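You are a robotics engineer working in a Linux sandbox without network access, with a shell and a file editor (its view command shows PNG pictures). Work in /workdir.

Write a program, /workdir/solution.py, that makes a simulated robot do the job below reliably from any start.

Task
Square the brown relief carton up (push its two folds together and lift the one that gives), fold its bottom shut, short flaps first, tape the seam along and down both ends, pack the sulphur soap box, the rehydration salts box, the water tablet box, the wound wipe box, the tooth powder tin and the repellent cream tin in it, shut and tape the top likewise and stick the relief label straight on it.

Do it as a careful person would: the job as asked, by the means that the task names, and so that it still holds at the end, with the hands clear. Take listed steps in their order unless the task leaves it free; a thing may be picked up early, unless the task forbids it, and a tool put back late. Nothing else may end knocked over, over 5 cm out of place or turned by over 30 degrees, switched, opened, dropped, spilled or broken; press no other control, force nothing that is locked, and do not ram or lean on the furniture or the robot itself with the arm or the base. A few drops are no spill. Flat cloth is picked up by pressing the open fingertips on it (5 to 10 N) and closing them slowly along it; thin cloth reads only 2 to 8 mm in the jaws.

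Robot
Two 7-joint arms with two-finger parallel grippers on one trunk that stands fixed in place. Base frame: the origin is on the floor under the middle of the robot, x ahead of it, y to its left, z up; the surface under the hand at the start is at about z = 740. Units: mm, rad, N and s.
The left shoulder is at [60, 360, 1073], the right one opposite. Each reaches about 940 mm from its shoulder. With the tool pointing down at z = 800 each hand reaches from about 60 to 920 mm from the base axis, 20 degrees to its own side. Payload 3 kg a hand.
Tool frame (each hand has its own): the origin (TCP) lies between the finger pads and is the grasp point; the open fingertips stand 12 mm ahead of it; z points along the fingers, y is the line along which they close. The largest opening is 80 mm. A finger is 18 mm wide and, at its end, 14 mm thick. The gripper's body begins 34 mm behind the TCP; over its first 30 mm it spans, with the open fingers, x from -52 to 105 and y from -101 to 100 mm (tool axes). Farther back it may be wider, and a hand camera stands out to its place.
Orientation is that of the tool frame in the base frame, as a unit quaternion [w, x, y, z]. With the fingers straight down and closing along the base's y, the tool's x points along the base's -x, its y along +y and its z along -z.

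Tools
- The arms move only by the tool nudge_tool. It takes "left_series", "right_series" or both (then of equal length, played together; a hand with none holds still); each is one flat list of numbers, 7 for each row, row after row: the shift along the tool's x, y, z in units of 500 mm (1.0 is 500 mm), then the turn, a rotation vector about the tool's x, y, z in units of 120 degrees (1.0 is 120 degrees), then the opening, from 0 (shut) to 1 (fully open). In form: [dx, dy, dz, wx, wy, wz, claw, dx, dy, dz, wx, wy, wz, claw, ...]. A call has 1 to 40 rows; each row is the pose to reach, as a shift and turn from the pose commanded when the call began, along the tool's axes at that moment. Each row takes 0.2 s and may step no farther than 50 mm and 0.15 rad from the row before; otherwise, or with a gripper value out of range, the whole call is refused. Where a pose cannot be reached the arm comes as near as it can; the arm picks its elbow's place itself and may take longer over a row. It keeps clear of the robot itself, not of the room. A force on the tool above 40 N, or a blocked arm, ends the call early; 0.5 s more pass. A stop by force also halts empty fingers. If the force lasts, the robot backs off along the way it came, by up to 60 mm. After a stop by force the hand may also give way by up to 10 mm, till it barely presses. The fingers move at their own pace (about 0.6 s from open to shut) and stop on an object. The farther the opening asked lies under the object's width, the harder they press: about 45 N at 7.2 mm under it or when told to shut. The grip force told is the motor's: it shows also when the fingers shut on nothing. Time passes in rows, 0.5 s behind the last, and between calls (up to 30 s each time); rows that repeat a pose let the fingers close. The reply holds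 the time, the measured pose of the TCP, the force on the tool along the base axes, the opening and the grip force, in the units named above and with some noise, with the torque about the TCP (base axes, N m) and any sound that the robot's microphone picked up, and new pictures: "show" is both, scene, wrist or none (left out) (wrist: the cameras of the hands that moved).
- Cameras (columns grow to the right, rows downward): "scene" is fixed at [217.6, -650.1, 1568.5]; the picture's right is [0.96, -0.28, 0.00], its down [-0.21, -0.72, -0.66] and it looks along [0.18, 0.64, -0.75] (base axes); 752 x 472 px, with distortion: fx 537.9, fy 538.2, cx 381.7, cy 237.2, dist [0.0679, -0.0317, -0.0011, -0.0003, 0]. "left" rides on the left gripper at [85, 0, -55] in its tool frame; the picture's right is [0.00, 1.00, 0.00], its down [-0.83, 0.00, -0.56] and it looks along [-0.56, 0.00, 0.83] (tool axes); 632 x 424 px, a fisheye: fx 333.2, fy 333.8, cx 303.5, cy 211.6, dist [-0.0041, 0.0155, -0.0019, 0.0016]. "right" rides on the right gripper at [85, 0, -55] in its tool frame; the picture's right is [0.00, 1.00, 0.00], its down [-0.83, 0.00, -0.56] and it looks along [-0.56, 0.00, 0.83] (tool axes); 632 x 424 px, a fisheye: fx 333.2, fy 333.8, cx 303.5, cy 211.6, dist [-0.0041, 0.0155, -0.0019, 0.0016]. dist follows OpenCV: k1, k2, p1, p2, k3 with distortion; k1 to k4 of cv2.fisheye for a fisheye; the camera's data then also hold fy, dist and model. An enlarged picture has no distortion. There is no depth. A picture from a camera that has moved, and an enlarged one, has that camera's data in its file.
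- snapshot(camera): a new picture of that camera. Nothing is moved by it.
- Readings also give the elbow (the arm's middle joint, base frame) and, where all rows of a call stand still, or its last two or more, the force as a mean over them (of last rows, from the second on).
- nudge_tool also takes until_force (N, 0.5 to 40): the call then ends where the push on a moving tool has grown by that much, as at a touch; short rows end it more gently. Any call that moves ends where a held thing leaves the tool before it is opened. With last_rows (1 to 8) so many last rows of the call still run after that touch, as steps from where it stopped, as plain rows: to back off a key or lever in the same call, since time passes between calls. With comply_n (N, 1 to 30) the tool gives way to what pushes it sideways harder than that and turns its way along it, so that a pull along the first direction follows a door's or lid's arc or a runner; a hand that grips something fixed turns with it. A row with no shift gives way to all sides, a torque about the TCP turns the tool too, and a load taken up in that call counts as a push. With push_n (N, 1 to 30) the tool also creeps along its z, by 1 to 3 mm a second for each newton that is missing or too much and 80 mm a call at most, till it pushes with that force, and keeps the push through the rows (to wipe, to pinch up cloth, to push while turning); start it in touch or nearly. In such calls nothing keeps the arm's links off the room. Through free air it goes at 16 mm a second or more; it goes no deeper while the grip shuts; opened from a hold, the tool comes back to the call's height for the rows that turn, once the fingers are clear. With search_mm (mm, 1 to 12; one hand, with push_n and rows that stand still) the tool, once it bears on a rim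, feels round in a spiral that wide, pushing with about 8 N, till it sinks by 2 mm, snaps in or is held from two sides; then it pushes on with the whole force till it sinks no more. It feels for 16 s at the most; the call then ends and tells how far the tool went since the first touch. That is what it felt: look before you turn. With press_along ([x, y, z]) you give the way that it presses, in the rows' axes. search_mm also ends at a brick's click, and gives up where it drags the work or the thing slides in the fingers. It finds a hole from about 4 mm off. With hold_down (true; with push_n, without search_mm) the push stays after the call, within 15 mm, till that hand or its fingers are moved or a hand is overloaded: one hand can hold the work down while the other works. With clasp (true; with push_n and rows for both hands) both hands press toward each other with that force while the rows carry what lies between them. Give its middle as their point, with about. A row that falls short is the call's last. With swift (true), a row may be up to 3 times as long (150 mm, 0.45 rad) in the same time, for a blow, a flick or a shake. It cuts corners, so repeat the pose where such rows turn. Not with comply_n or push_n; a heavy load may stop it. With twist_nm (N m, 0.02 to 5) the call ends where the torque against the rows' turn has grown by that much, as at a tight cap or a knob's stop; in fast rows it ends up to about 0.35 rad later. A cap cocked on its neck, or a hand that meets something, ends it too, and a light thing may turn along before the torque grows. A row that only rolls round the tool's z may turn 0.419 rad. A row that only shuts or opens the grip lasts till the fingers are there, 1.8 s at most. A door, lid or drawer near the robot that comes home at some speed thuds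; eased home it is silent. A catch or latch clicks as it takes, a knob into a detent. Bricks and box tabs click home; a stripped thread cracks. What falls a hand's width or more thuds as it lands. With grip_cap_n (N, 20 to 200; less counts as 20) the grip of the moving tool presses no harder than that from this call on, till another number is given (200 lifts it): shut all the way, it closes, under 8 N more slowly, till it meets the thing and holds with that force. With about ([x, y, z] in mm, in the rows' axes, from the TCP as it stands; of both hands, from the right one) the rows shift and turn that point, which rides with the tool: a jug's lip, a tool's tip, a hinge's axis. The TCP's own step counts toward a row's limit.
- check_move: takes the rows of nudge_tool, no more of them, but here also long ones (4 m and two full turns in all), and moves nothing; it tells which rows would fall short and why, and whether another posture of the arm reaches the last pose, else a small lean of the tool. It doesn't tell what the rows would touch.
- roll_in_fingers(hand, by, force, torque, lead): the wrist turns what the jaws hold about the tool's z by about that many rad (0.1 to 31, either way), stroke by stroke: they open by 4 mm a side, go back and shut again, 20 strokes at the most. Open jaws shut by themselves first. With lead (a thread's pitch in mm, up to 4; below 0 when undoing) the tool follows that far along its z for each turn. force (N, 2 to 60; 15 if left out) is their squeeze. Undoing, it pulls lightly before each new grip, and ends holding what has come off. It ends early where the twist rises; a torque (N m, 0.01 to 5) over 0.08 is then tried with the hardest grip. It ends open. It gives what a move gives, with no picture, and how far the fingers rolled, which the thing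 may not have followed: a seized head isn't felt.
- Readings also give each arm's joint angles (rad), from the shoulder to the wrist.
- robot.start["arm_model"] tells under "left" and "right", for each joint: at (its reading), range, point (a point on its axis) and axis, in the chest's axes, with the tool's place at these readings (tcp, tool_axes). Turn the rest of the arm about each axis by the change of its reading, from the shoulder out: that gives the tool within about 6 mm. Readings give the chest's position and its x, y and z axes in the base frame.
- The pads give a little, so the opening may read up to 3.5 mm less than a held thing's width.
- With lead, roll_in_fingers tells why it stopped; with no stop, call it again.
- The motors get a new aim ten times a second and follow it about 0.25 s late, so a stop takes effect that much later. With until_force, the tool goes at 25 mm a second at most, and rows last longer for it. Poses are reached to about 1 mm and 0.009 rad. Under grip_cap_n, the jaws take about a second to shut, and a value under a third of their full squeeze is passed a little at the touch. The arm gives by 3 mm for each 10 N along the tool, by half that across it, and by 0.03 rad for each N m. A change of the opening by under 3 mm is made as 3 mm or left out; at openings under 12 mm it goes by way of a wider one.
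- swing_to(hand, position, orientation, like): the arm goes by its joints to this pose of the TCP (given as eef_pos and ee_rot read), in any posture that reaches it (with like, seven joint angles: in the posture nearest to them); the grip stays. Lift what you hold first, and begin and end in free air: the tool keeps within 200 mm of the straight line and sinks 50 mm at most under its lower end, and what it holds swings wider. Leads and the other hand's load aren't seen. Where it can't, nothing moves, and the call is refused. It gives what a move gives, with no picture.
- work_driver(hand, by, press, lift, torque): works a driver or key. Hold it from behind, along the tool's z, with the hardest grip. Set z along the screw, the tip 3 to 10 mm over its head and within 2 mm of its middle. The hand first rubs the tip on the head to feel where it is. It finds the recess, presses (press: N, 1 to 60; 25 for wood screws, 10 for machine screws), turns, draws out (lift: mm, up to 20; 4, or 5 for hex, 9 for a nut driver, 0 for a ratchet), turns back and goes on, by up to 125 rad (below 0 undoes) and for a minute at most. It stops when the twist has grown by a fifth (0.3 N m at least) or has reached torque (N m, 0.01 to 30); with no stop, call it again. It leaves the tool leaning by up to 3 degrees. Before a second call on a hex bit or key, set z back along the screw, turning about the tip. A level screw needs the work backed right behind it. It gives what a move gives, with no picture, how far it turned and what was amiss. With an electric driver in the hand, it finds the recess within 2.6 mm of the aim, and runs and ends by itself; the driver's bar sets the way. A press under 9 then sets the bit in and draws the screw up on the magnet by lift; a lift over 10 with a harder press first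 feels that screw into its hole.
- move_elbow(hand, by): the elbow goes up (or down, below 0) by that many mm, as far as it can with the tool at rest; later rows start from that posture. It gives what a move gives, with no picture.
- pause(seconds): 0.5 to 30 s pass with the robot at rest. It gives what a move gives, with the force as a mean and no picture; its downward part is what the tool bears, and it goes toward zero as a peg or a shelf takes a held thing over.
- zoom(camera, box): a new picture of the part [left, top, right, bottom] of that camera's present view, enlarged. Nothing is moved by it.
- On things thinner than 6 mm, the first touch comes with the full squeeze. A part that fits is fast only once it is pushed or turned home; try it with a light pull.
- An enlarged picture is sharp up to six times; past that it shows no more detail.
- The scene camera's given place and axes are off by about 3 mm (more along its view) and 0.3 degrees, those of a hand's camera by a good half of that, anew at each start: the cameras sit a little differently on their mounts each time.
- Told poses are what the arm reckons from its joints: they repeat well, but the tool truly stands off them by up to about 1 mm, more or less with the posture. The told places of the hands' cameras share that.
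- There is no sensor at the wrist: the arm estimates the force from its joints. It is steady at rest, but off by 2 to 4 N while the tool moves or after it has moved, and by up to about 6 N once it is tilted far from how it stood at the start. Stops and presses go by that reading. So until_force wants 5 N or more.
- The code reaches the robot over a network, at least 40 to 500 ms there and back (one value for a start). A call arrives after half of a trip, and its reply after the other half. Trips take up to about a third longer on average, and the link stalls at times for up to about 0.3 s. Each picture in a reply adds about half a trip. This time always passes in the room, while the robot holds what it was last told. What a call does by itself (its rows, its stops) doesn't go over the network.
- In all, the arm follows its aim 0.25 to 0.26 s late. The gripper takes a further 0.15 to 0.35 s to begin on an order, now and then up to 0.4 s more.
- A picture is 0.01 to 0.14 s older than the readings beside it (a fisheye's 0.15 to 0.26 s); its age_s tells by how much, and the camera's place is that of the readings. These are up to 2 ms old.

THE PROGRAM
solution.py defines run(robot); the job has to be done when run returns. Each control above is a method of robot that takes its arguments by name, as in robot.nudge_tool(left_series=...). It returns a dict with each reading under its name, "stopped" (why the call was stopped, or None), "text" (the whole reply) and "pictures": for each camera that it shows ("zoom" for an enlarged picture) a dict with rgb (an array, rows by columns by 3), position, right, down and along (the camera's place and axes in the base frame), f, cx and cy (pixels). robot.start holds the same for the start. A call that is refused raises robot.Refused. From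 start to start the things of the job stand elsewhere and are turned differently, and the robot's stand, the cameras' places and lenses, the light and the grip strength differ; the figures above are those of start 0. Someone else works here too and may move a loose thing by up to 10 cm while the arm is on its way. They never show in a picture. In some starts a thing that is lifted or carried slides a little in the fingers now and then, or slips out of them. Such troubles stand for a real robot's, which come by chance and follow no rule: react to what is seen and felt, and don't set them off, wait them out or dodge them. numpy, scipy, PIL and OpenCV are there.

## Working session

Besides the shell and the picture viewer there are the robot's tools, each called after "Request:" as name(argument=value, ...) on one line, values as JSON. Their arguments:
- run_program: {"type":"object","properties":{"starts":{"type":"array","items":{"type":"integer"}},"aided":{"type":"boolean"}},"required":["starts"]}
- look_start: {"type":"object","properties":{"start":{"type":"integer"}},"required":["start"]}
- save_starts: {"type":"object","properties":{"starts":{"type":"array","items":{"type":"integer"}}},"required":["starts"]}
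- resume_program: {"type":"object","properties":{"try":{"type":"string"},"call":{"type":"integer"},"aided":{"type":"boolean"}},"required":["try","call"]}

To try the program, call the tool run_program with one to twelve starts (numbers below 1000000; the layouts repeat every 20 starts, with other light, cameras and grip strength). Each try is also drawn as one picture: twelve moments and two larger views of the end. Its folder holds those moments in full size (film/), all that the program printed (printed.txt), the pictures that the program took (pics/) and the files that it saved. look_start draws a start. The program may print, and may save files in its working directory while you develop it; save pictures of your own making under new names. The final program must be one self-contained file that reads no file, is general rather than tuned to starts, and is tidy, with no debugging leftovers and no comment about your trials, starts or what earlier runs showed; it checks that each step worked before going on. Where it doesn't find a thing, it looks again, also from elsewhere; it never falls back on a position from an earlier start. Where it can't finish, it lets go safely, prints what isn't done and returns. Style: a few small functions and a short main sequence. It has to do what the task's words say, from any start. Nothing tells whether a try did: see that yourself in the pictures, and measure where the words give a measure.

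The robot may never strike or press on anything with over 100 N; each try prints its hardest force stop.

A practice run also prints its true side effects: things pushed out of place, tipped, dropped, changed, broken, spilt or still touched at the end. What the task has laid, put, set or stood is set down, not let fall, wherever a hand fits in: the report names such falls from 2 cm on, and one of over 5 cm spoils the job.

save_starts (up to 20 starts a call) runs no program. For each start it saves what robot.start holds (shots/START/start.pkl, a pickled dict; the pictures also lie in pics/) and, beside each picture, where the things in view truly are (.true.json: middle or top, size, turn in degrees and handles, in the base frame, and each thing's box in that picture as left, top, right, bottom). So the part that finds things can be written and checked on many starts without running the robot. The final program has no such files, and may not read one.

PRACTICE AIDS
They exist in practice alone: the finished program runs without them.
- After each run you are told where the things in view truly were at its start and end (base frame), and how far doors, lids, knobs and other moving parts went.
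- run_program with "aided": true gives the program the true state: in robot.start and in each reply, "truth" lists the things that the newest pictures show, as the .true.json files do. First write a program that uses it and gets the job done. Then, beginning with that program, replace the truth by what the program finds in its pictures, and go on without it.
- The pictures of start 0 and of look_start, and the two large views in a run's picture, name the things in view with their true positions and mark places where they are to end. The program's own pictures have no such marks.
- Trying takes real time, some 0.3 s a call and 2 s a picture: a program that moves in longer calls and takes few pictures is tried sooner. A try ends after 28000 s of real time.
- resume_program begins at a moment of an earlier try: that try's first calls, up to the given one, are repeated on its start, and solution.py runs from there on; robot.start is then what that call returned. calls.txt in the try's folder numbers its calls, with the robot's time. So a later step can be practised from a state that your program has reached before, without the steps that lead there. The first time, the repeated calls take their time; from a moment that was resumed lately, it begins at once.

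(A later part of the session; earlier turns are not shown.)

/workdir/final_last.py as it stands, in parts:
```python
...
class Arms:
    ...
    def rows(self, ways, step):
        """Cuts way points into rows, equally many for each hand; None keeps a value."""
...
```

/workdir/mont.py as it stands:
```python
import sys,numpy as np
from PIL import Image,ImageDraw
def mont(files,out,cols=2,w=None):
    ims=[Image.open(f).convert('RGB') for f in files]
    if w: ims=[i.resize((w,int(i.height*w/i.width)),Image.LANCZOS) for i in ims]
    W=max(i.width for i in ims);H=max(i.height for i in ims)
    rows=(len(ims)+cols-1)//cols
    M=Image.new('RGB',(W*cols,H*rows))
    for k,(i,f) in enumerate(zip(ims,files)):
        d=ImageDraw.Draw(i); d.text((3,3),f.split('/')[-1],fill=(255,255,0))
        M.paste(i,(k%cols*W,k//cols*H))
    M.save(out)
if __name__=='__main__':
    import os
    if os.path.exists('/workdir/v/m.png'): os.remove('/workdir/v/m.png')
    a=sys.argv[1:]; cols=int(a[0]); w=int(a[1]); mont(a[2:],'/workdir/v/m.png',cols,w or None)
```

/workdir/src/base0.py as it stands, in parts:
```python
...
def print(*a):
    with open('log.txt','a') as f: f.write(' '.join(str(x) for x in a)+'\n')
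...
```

View /workdir/v/m1041.png

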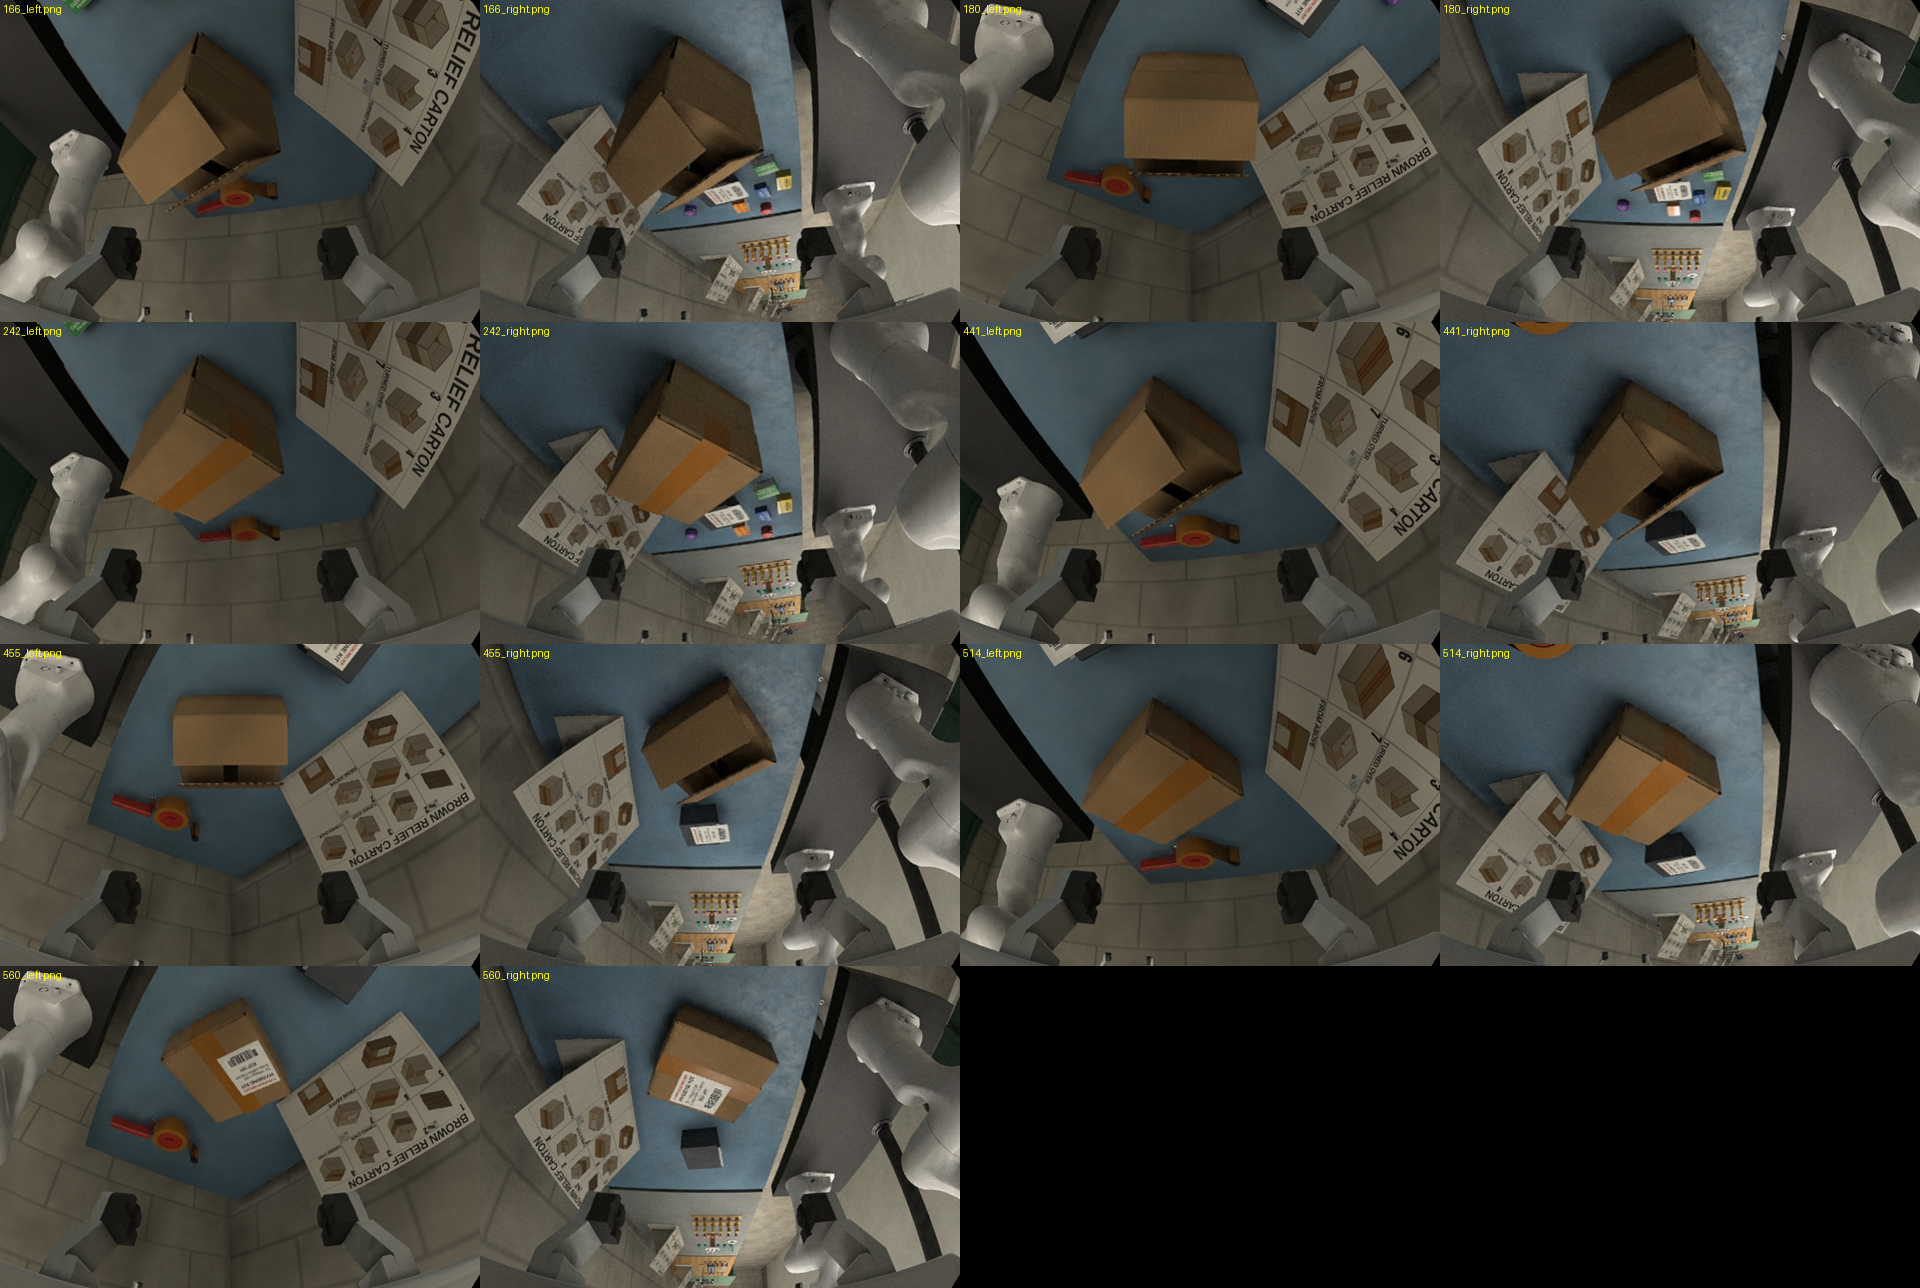

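View /workdir/runs/187_start1041/film.png

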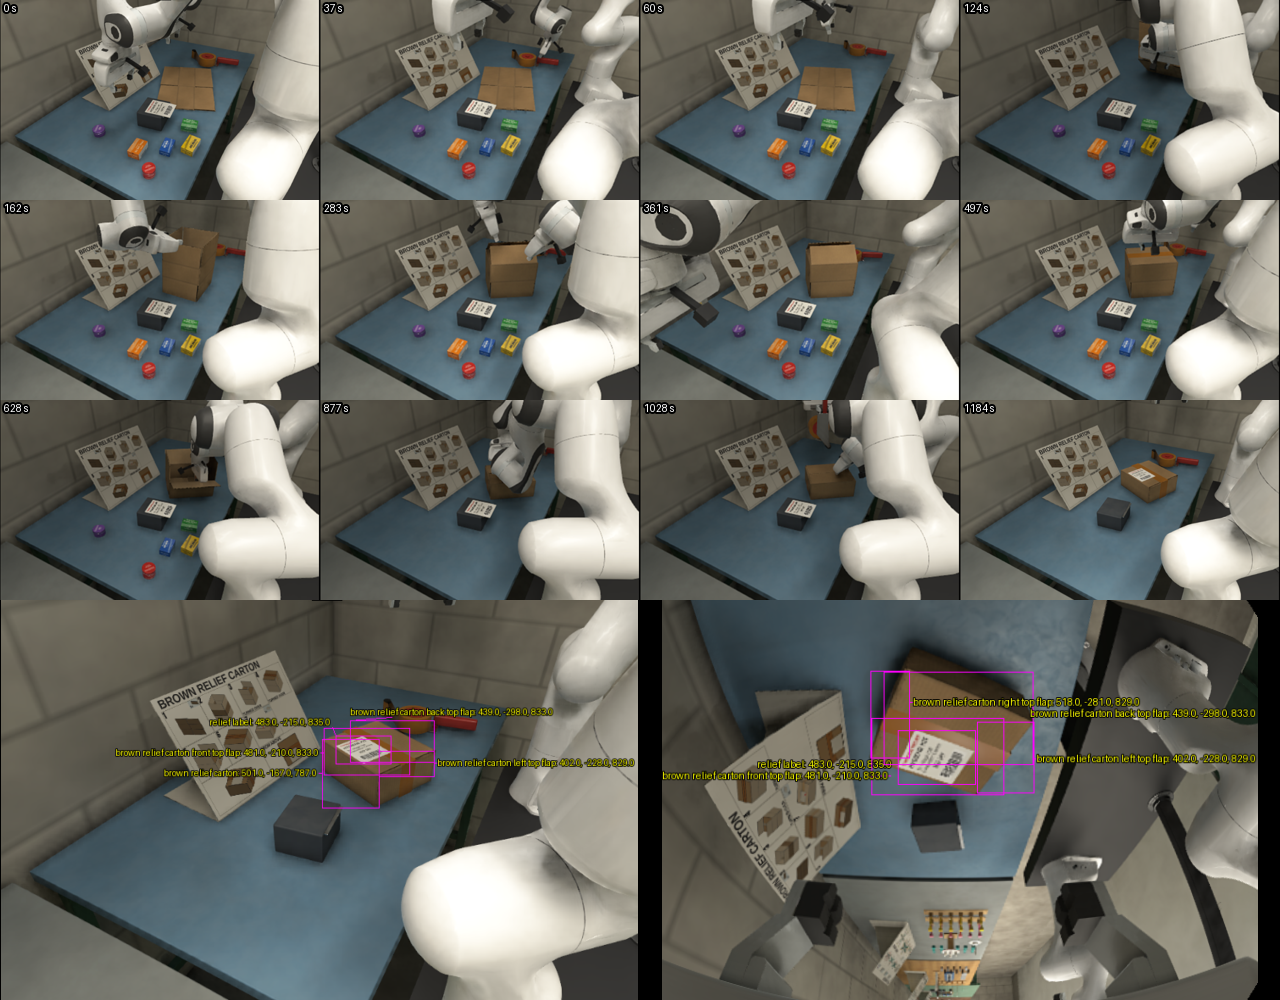

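```bash
cd /workdir && R=runs/187_start1041/pics && python3 mont.py 5 400 $R/125_right.png $R/128_right.png $R/132_right.png $R/136_right.png $R/141_right.png $R/144_right.png $R/154_right.png $R/158_right.png $R/162_right.png $R/191_right.png $R/413_right.png $R/415_right.png $R/419_right.png $R/424_right.png $R/428_right.png $R/431_right.png $R/465_right.png $R/479_right.png $R/482_right.png $R/486_right.png && cp v/m.png v/m1041b.png; sed -n 120,168p runs/187_start1041/calls.txt | tr '\n' ';'; echo; ls p; cat p/*tape*.py
```

```text
120 332.0 s swing_to;121 333.3 s nudge_tool;122 334.1 s nudge_tool;123 336.4 s swing_to;124 337.6 s nudge_tool;125 338.4 s nudge_tool;126 339.3 s nudge_tool;127 341.4 s swing_to;128 342.2 s nudge_tool;129 343.0 s nudge_tool;130 343.8 s nudge_tool;131 347.1 s swing_to;132 347.9 s nudge_tool;133 348.7 s nudge_tool;134 360.6 s nudge_tool;135 364.6 s nudge_tool;136 365.4 s nudge_tool;137 366.6 s nudge_tool;138 367.4 s nudge_tool;139 368.2 s nudge_tool;140 370.8 s swing_to;141 371.6 s nudge_tool;142 372.4 s nudge_tool;143 375.3 s swing_to;144 376.8 s nudge_tool;145 381.2 s nudge_tool;146 382.0 s nudge_tool;147 384.2 s swing_to;148 385.0 s nudge_tool;149 385.8 s nudge_tool;150 388.7 s swing_to;151 392.7 s nudge_tool;152 394.3 s nudge_tool;153 396.5 s nudge_tool;154 398.1 s nudge_tool;155 399.2 s nudge_tool;156 401.4 s nudge_tool;157 403.2 s nudge_tool;158 406.6 s nudge_tool;159 407.4 s nudge_tool;160 409.6 s nudge_tool;161 410.4 s nudge_tool;162 411.5 s nudge_tool;163 414.9 s swing_to;164 415.7 s nudge_tool;165 416.5 s nudge_tool;166 417.4 s nudge_tool;167 420.2 s swing_to;168 421.8 s nudge_tool;
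a_core.py
b_cam.py
c_things.py
d_carton.py
e_tape.py
f_pack.py
g_label.py
h_main.py
z_dev.py
# ---------------------------------------------------------------- taping

ROLLER = vec(139, -52, 30)                  # in the gun's frame: nose, roll side, up
GUN_GRIP = vec(-45, -19.5, 30), rot(Y, -18) @ down(0)
SET_DOWN = (28, 0, 0), (72, 3, 42), (54, 20, -92), (50, 3, -40)     # height, pitch and roll, by quarter turns


def gun_grip(gun, up=0, opening=None):
    return gun(*GUN_GRIP[0]) + up * Z, gun.R @ GUN_GRIP[1], opening


def take_gun(arms, bench):
    """Grips the gun by its handle; the place where it first lay is its home."""
    for _ in range(4):
        gun = locate_gun(arms, bench)
        arms.travel("right", gun_grip(gun, 70, 60))
        seen = find_gun(arms.look("right"), near(gun, 150))
        if not seen or not alike(seen, gun, 9, 4):
            continue
        arms.go(right=gun_grip(gun, 45))
        if not arms.go(right=gun_grip(gun), step=5, until_force=12) and 19 < arms.grip("right") < 27:
            bench.gun_home = bench.gun_home or gun
            return
        arms.open("right", 60)
    raise Trouble("the tape gun could not be picked up")


def handle_grip(gun, fallen):
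    """Pose of the hand that has gripped the gun's handle from above as it had fallen."""
    R = rot(X, -90 * round(fallen.roll / 90)) @ rot(Y, np.clip(-fallen.pitch, -20, 20)) @ down(0)
    return gun(*vec(-108, -27.5, 0) - 3 * R[:, 2]), gun.R @ R, None


def drag_gun(arms, gun, to, blocks):
    """Slides a gun that leaves the hand no room toward a place, with the fingertips on its roll."""
    top = disc(gun, 52, (-25, 28))[:, 2].max() - TABLE
    pose = max((Place(*gun.o[:2], yaw).tips((0, 0, top + 8), down(0), 30) for yaw in range(0, 360, 15)),
               key=lambda pose: ease("right", pose, blocks))
    arms.travel("right", lifted(pose, 30))
    arms.go(right=pose, step=8)
    arms.press("right", 8)
    way = vec(*(to.o - gun.o)[:2], 0)
    by = unit(way) * np.clip(np.linalg.norm(way), 60, 150)
    arms.press("right", 8, [arms.shifted("right", by)], step=8)
    return Place(*(gun.o + by)[:2], 0)


def turn_gun(arms, gun, pose, to):
    """Picks the gun up and sets it down leaning, so that it settles a quarter turn nearer to lying flat."""
    arms.travel("right", lifted(pose, 70))
    arms.go(right=pose, step=5, until_force=10)
    if arms.grip("right") > 18:
        quarters = round(gun.roll / 90) % 4
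        arms.go(right=arms.shifted("right", 50 * Z), step=10)
        arms.travel("right", handle_grip(Place(*to.o[:2], to.yaw, 140, 0, 90 * quarters), gun))
        pose = handle_grip(Place(*to.o[:2], to.yaw, *SET_DOWN[quarters]), gun)
        arms.go(right=lifted(pose, 40), step=15)
        arms.go(right=pose, step=3, until_force=7)
    arms.open("right", 60)
    arms.go(right=arms.shifted("right", -60 * arms.aim["right"][1][:, 2]), step=10)
    return Place(*arms.aim["right"][0][:2], 0)


def as_laid(gun):
    return Place(*gun(-34, -8, 0)[:2], wrap(gun.yaw))


def tend_gun(arms, bench, gun):
    """Brings a fallen gun a step nearer to lying flat and free; gives where it has gone, or None if it lies so."""
    clear = Place(570, bench.right + 190, -45)
    blocks = [(Place(bench.back + dx, bench.label.o[1] - 340, 0), (200, 520, h)) for dx, h in ((40, 80), (70, 270))]
    blocks += [(Place(bench.front, bench.right - 170, 0), (2000, 200, 999))]
    blocks += [(bench.box, (2 * LONG, 2 * WIDE, bench.crease))] if bench.box else []
    at, R, _ = pose = handle_grip(gun, gun)
    turn = twist("right", pose)
    pose = at, rot(Z, np.clip(turn, -150, 150) - turn) @ R, 75
    ready = gun.R[2, 2] > 0.95 and gun.z < 48 and abs(turn) < 100
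    cramped = ready and room(wrist_points("right", gun_grip(as_laid(gun))), blocks) < 25
    if cramped or room(hand_points(pose), blocks) < 5 or not 300 < reach("right", at) < 780:
        return drag_gun(arms, gun, clear, blocks)
    if not ready:
        return turn_gun(arms, gun, pose, clear)


def recover_gun(arms, bench):
    """Finds a gun that has fallen and brings it to lie flat where it can be gripped."""
    take_over(arms, "right")
    seam = [block(bench.box, (-LONG - 9, LONG + 9), (-40, 40), (0, bench.crease + 6))] if bench.box else []
    places = [bench.gun, Place(570, bench.right + 220, 0), bench.spot]
    for _ in range(14):
        pics = list(survey(arms, "right", places[0]))
        gun = find_fallen(pics, lambda p: bench.holds(p) & near(places[0], 380)(p), seam)
        if not gun or not near(places[0], 120)(gun.o):
            places = [Place(*gun.o[:2], 0), *places] if gun else places[1:] + places[:1]
            continue
        try:
            places.insert(0, tend_gun(arms, bench, gun))
        except Trouble as trouble:
            print("Trying again:", trouble)
            RETRY(trouble)
            withdraw(arms)
        if not places[0]:
            return as_laid(gun)
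    raise Trouble("the tape gun fell and could not be laid flat again")


def locate_gun(arms, bench):
    try:
        bench.gun = search(arms, "right", bench.gun, find_gun)
    except Trouble:
        bench.gun = recover_gun(arms, bench)
    return bench.gun


def lay_gun(arms, bench, to):
    """The last part goes by touch, as the gun may have slid in the fingers."""
    arms.go(right=gun_grip(to, 45), step=30)
    arms.go(right=gun_grip(to, 1), step=5, until_force=8)
    arms.open("right", 60)
    bench.gun = to


def inland(bench, gun):
    """The gun is held high only here, as far from the bench's edge as the carton allows."""
    return Place(gun.o[0], max(gun.o[1], bench.spot.o[1] - 330), gun.yaw)


def lower_gun(arms, bench, height):
    arms.go(right=[gun_grip(inland(bench, bench.park), up) for up in (height, 45)], step=30)


def use_gun(arms, bench, to, work):
    """Takes the gun, works with it and lays it down at a place, unless it slips out on the way."""
    take_gun(arms, bench)
    try:
        work(arms, bench)
        lay_gun(arms, bench, to)
    except Slipped:
        arms.open("right", 60)
        bench.gun = Place(*arms.aim["right"][0][:2], 0)
        bench.gun = recover_gun(arms, bench)
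    except Trouble as trouble:
        print("The work with the tape gun was broken off:", trouble)
        RETRY(trouble)
        arms.go(left=arms.raised("left", 350), slack=ANY)
        if arms.aim["right"][0][2] > TABLE + 100:
            arms.go(right=arms.shifted("right", vec(-20, -20, 90)), step=20, slack=ANY)
            lower_gun(arms, bench, 200)
        lay_gun(arms, bench, to)
    arms.go(right=arms.raised("right", 180))


def lift_gun(arms, bench):
    arms.go(right=gun_grip(bench.gun, 45), step=10)


def move_gun(arms, bench, to):
    for _ in range(5):
        if alike(locate_gun(arms, bench), to, 25, 12):
            return
        use_gun(arms, bench, to, lift_gun)
    raise Trouble("the tape gun could not be put in its place")


def roller_at(box, out, x, z, tilt, wind=0, y=0):
    """Hand pose that puts the roller over the seam; the handle leans by tilt toward -x.

    The handle gives in the fingers: the wrist is wound on to press the roller against an end wall,
    and the gun then stands farther out."""
    nose, side = vec(sin(tilt), 0, -cos(tilt)), vec(cos(tilt), 0, sin(tilt))
    R = box.R @ np.column_stack([nose, side, np.cross(nose, side)])
    return box(x, y, z) + R @ (GUN_GRIP[0] - ROLLER - out * X), R @ GUN_GRIP[1] @ rot(Z, wind), None


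def hold(arms, box, at, R, opening):
    """The left fingertips come down on the carton's top and stay pressing."""
    arms.go(left=box.tips(at + Z * 5, R, opening), step=15)
    arms.hold_down("left", 14)


def flatten(arms, box, top):
    """The right hand pushes both long flaps down; the left one takes over, leaning clear of the tape's way."""
    R, S = rot(Y, 20) @ down(180), rot(Z, -52) @ rot(Y, -30) @ down(0)
    arms.swing("left", box.tips((-64, 170, top + 100), S), [.5, .1, .5, 2.3, -.7, .5, 1.3])
    arms.go(right=[box.tips((80, -60, top + 170), R, 80), box.tips((80, 0, top + 90), R)],
            left=box.tips((-64, 160, top + 60), S, 70))
    arms.go(right=box.tips((80, 0, top + 3), R), step=12)
    arms.go(left=[box.tips((-64, 90, top + 30), S), box.tips((-64, 0, top + 25), S)])
    hold(arms, box, vec(-64, 0, top + 2), S, 70)
    arms.go(right=[box.tips((90, 0, top + 50), R), box.tips((90, -120, top + 150), R)])


def stroke(arms, box, top):
    """Rolls the tape up the far end, along the seam and down the near end, and cuts it.

    A weak grip presses hard enough on the ends only while the wrist keeps winding on."""
    def move(*way, step=6):
        arms.go(right=[roller_at(box, out, x, top + z, *rest) for x, z, *rest in way], step=step)

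    def roll(*xs):
        arms.press("right", 8, [roller_at(box, out, x, top + 11, 3) for x in xs], step=8)
        REP(arms,box)
        check(arms.width("right") < arms.held["right"] + 2, "the roller caught on the carton")
        return (arms.aim["right"][0] - roller_at(box, 0, xs[-1], top + 11, 3)[0])[2]

    grip = arms.now["right_grip_force"]
    out, wind, more = 0, 260 / grip, np.interp(grip, (20, 28), (7, 0))
    move((100, 50, 0, 0, -60), (138, 30, 0), (138, -48, 0), step=30)
    move((126, -48, 0), *[(126, z, 0, wind + on) for z, on in ((-48, 0), (-48, more / 3), (-10, more), (-10, 0))])
    REP(arms,box)
    out = 0.35 * (wind + more)
    move((124, -10, 0), (124, 2, 0), (119, 12, 0), (110, 17, 0), (99, 16, 2), (95, 13, 3))
    REP(arms,box)
    out = roll(*[95] * 6, 50)
    arms.go(left=[arms.shifted("left", 30 * Z), arms.shifted("left", box.R @ vec(35, 170, 100))])
    out = roll(-60)
    R = rot(X, -20) @ down(-90)
    arms.go(left=[box.tips((85, 150, top + 70), R, 30), box.tips((80, 30, top + 40), R)])
    hold(arms, box, vec(80, 30, top + 3), R, 30)
    out = roll(-104)
    short('  z',round(out,1),round(wind,1),arms.now["right_grip_force"])
    move(*[(-104, 15, tilt) for tilt in range(2, 63, 5)], step=20)
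    move((-113, 15, 62), (-125, 13, 62), (-133, 3, 62), (-133, -11, 62), (-124, -11, 62))
    REP(arms,box)
    move(*[(-124, -11, 62, more / 2 - wind)] * 2, *[(-124, -47, 62, -more / 2 - wind)] * 2)
    REP(arms,box)
    for tilt in (58, 52, 47, 43, 40, 37, 34, 31, 27):
        askew = min(2.6 * (arms.width("right") - arms.held["right"]), 24)
        move(*[(-117, -40, tilt, -askew)] * 2, step=12)
        REP(arms,box)
        if tilt < 45 and arms.last_heard("snap"):
            break
    move((-145, -40, 42), (-155, 30, 20), step=15)
    arms.go(left=[box.tips((80, 40, top + 50), R), box.tips((60, 200, top + 120), R)])
    move((-150, 30, 10, 0, -190), (-170, 90 - top, 0, 0, -260), step=40)


def handle_seen(arms):
    """How much of the right camera's picture the gun's handle fills; less when it has slid toward the fingertips."""
    hue, saturation, value = cv2.split(cv2.cvtColor(arms.look("right")[0]["rgb"], cv2.COLOR_RGB2HSV))
    short('  handle',np.mean((abs(wrap(hue)) < 14) & (saturation > 0.25) | (value < 12)).round(2))
    return np.mean((abs(wrap(hue)) < 14) & (saturation > 0.25) | (value < 12))


def run_tape(arms, bench):
    """Carries the gun to the carton, watching that it stays deep in the fingers, and tapes the seam."""
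    box, top, gripped = bench.box.moved(0, 5), bench.crease + 3, handle_seen(arms)
    lift_gun(arms, bench)
    arms.go(right=gun_grip(inland(bench, bench.gun), 45), step=30, slack=ANY)
    check(handle_seen(arms) > 0.78 * gripped, "it slid in the fingers")
    arms.go(right=arms.raised("right", 260))
    arms.swing("right", roller_at(box, 0, -30, top + 70, 0, y=-190), [-.8, .7, .6, 1.3, .6, 2.1, 1])
    check(handle_seen(arms) > 0.78 * gripped, "it slid in the fingers")
    stroke(arms, box, top)
    lower_gun(arms, bench, 120)


def tape_seen(pics, box, top):
    """The share of the far end, the seam and the near end on which the tape's redder colour shows."""
    def taped(pic, points):
        lines = [points + y * Y for y in (-48, -45, -42, -9, -6, -3, 6, 9, 12, 45, 48, 51)]
        hue, saturation, _ = sample(pic, box.points(lines))
        red = (saturation * (1 - wrap(hue) / 60)).reshape(4, 3, -1).mean(1)
        return np.minimum(red[1], red[2]) > (red[0] + red[3]) / 2 + 0.04

    tail = [vec(0, 0, top - z) for z in range(10, 40, 3)]
    seam = np.array([(x, 0, top) for x in range(-100, 101, 5)])
    return (taped(pics[0], tail + LONG * X).mean(), (taped(pics[0], seam) | taped(pics[1], seam)).mean(),
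            taped(pics[1], tail - LONG * X).mean())


def tape_shut(arms, bench):
    """Tapes the seam on top and lays the gun down, after the second seam where it lay at first."""
    top, gun_to = bench.crease + 3, bench.park if bench.crease == UPTURNED else bench.gun_home
    flatten(arms, bench.box, top)
    pics = [arms.look_from(right=pose)[0]
            for pose in (camera_pose(bench.box(0, 0, top), 130, 0, 340), view_pose(bench.box, "right"))]
    find_box(arms, bench, (90, 90, 90, 90), pics=pics)
    use_gun(arms, bench, gun_to, run_tape)
    ends = {h: camera_pose(bench.box(s * 90, 0, top - 33), bench.box.yaw - 50 - s * 88, 42, 400) for h, s in HANDS}
    pics = look_round(arms, ends)
    find_box(arms, bench, (80, 90, 80, 90), pics=pics)
    check(min(tape_seen(pics, bench.box, top)) > 0.8, "the tape does not lie as it should")


def park_gun(arms, bench):
    move_gun(arms, bench, bench.park)


def return_gun(arms, bench):
    move_gun(arms, bench, bench.gun_home)
```

View /workdir/v/m1041b.png

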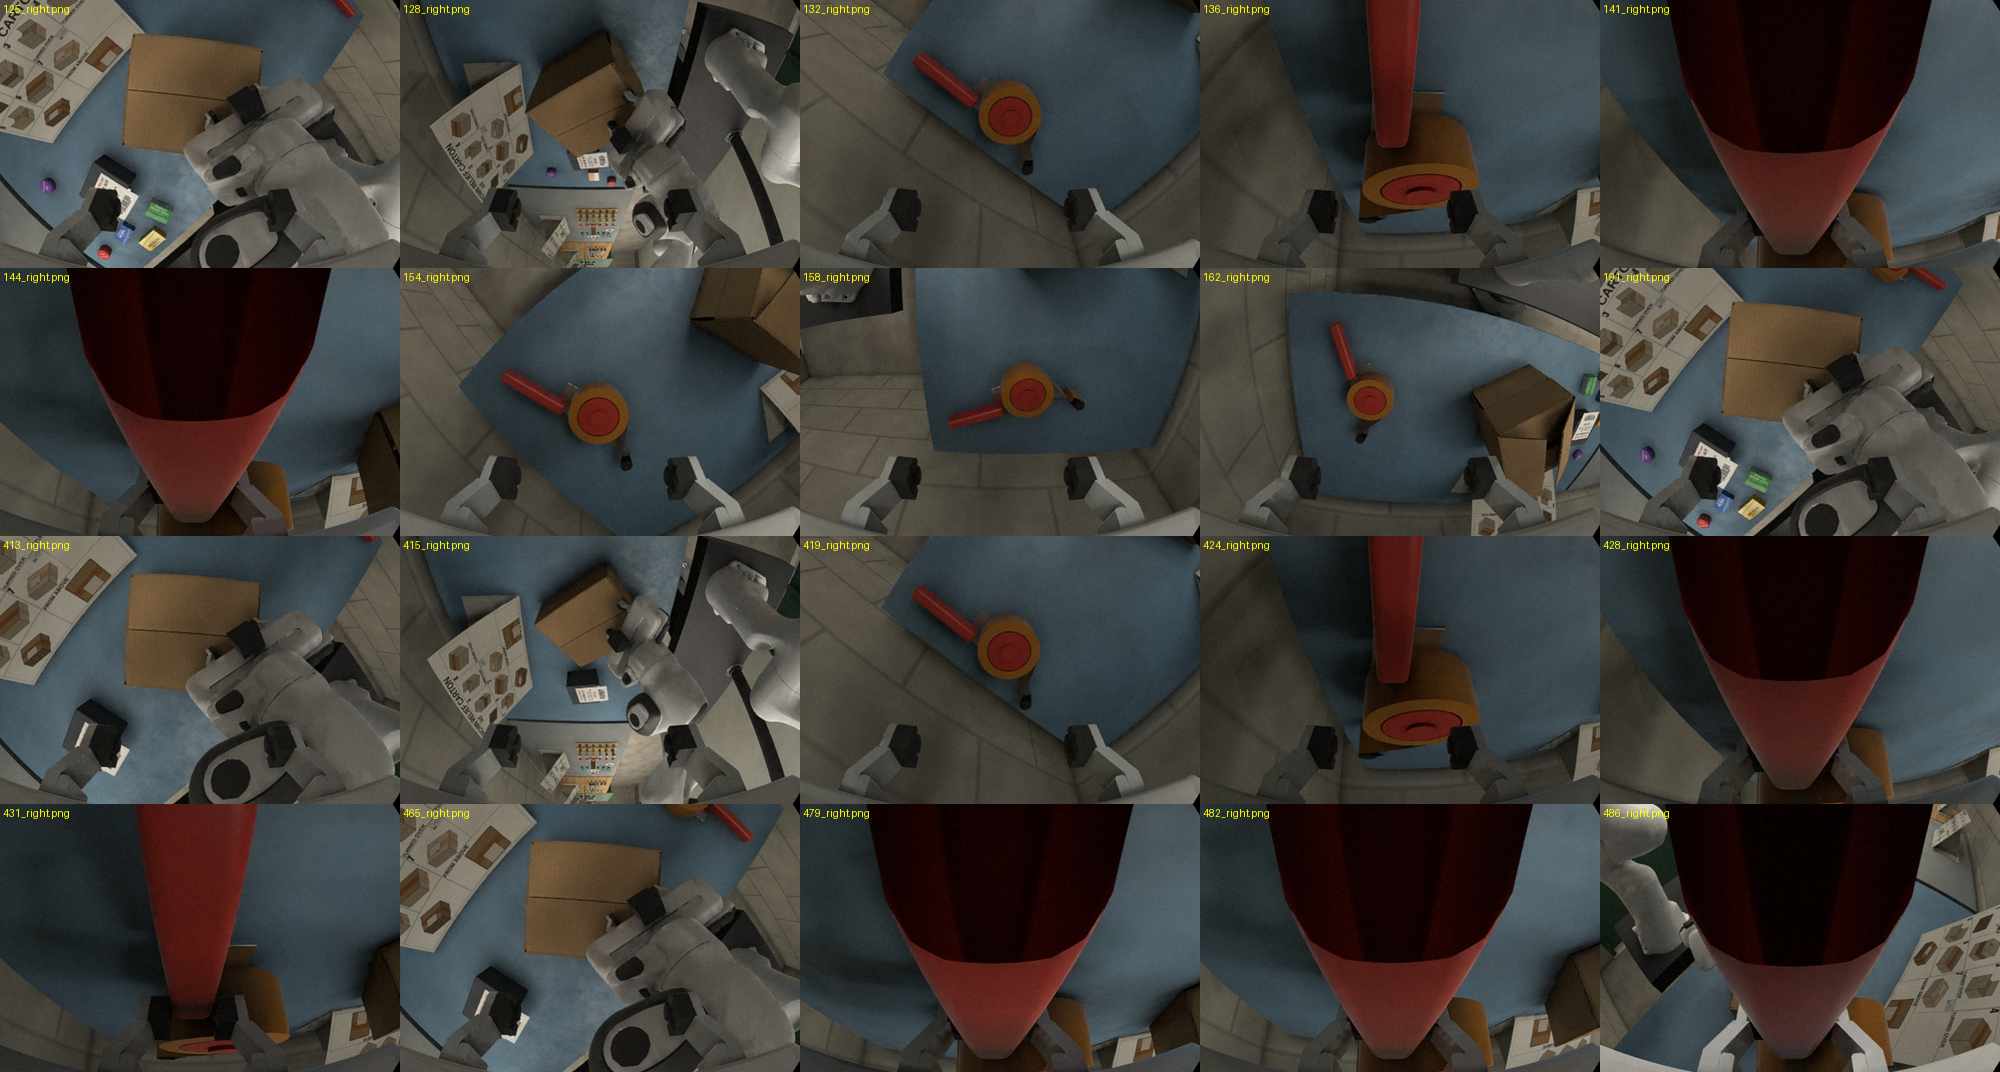

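```bash
cd /workdir && cat > chk4.py <<'EOF'
import sys,glob,cv2,numpy as np
run=sys.argv[1]; rows=[]
for s in sys.argv[2:]:
    d=f'runs/{run}_start{s}'
    fs=sorted(glob.glob(d+'/pics/*_[lr]*t.png')); pick=None
    single=lambda f: not (f.replace('left','right') in fs and f.replace('right','left') in fs)
    for f in fs[::-1]:
        if not single(f): continue
        h,sat,v=cv2.split(cv2.cvtColor(cv2.GaussianBlur(cv2.imread(f),(0,0),1.5)[:300,120:500],cv2.COLOR_BGR2HSV))
        if ((h>45)&(h<75)&(sat>70)&(v>35)).sum()>150 and ((h>125)&(h<155)&(sat>70)&(v>30)).sum()>100: pick=f; break
    i=fs.index(pick); seq=[]
    while single(fs[i]): seq.append(fs[i]); i-=1
    seq=seq[::-1]; print(s,[q.split('/')[-1] for q in seq])
    seq=seq[::-1][::2][:6][::-1]
    ims=[]
    for q in seq:
        im=cv2.imread(q)[:300,150:470]; im=np.uint8(np.clip(im*(115/np.median(im.max(2))),0,255)); cv2.putText(im,s+' '+q.split('/')[-1],(3,14),0,.5,(0,255,255),1); ims.append(im)
    while len(ims)<6: ims.append(np.zeros_like(ims[0]))
    rows.append(np.hstack(ims))
cv2.imwrite('v/m4.png',np.vstack(rows))
EOF
python3 chk4.py 187 1036 1038 1039 1045 1046
```

```text
1036 ['215_left.png', '226_left.png', '230_left.png', '241_left.png', '245_left.png', '255_left.png', '260_left.png', '270_left.png', '275_left.png', '285_left.png', '289_left.png', '303_left.png', '314_left.png']
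1038 ['220_left.png', '231_left.png', '235_left.png', '246_left.png', '250_left.png', '261_left.png', '265_left.png', '279_left.png', '289_left.png', '294_left.png', '304_left.png', '308_left.png', '322_left.png', '333_left.png']
1039 ['254_left.png', '265_left.png', '269_left.png', '279_left.png', '284_left.png', '294_left.png', '298_left.png', '309_left.png', '313_left.png', '324_left.png', '328_left.png', '338_left.png']
1045 ['236_left.png', '245_left.png', '249_left.png', '253_left.png', '257_left.png', '261_left.png', '275_left.png', '286_left.png', '290_left.png', '301_left.png', '305_left.png', '316_left.png', '320_left.png', '333_left.png', '344_left.png', '348_left.png', '359_left.png', '363_left.png', '373_left.png']
1046 ['217_left.png', '228_left.png', '232_left.png', '243_left.png', '247_left.png', '258_left.png', '262_left.png', '276_left.png', '286_left.png', '290_left.png', '301_left.png', '305_left.png', '319_left.png', '330_left.png']
```

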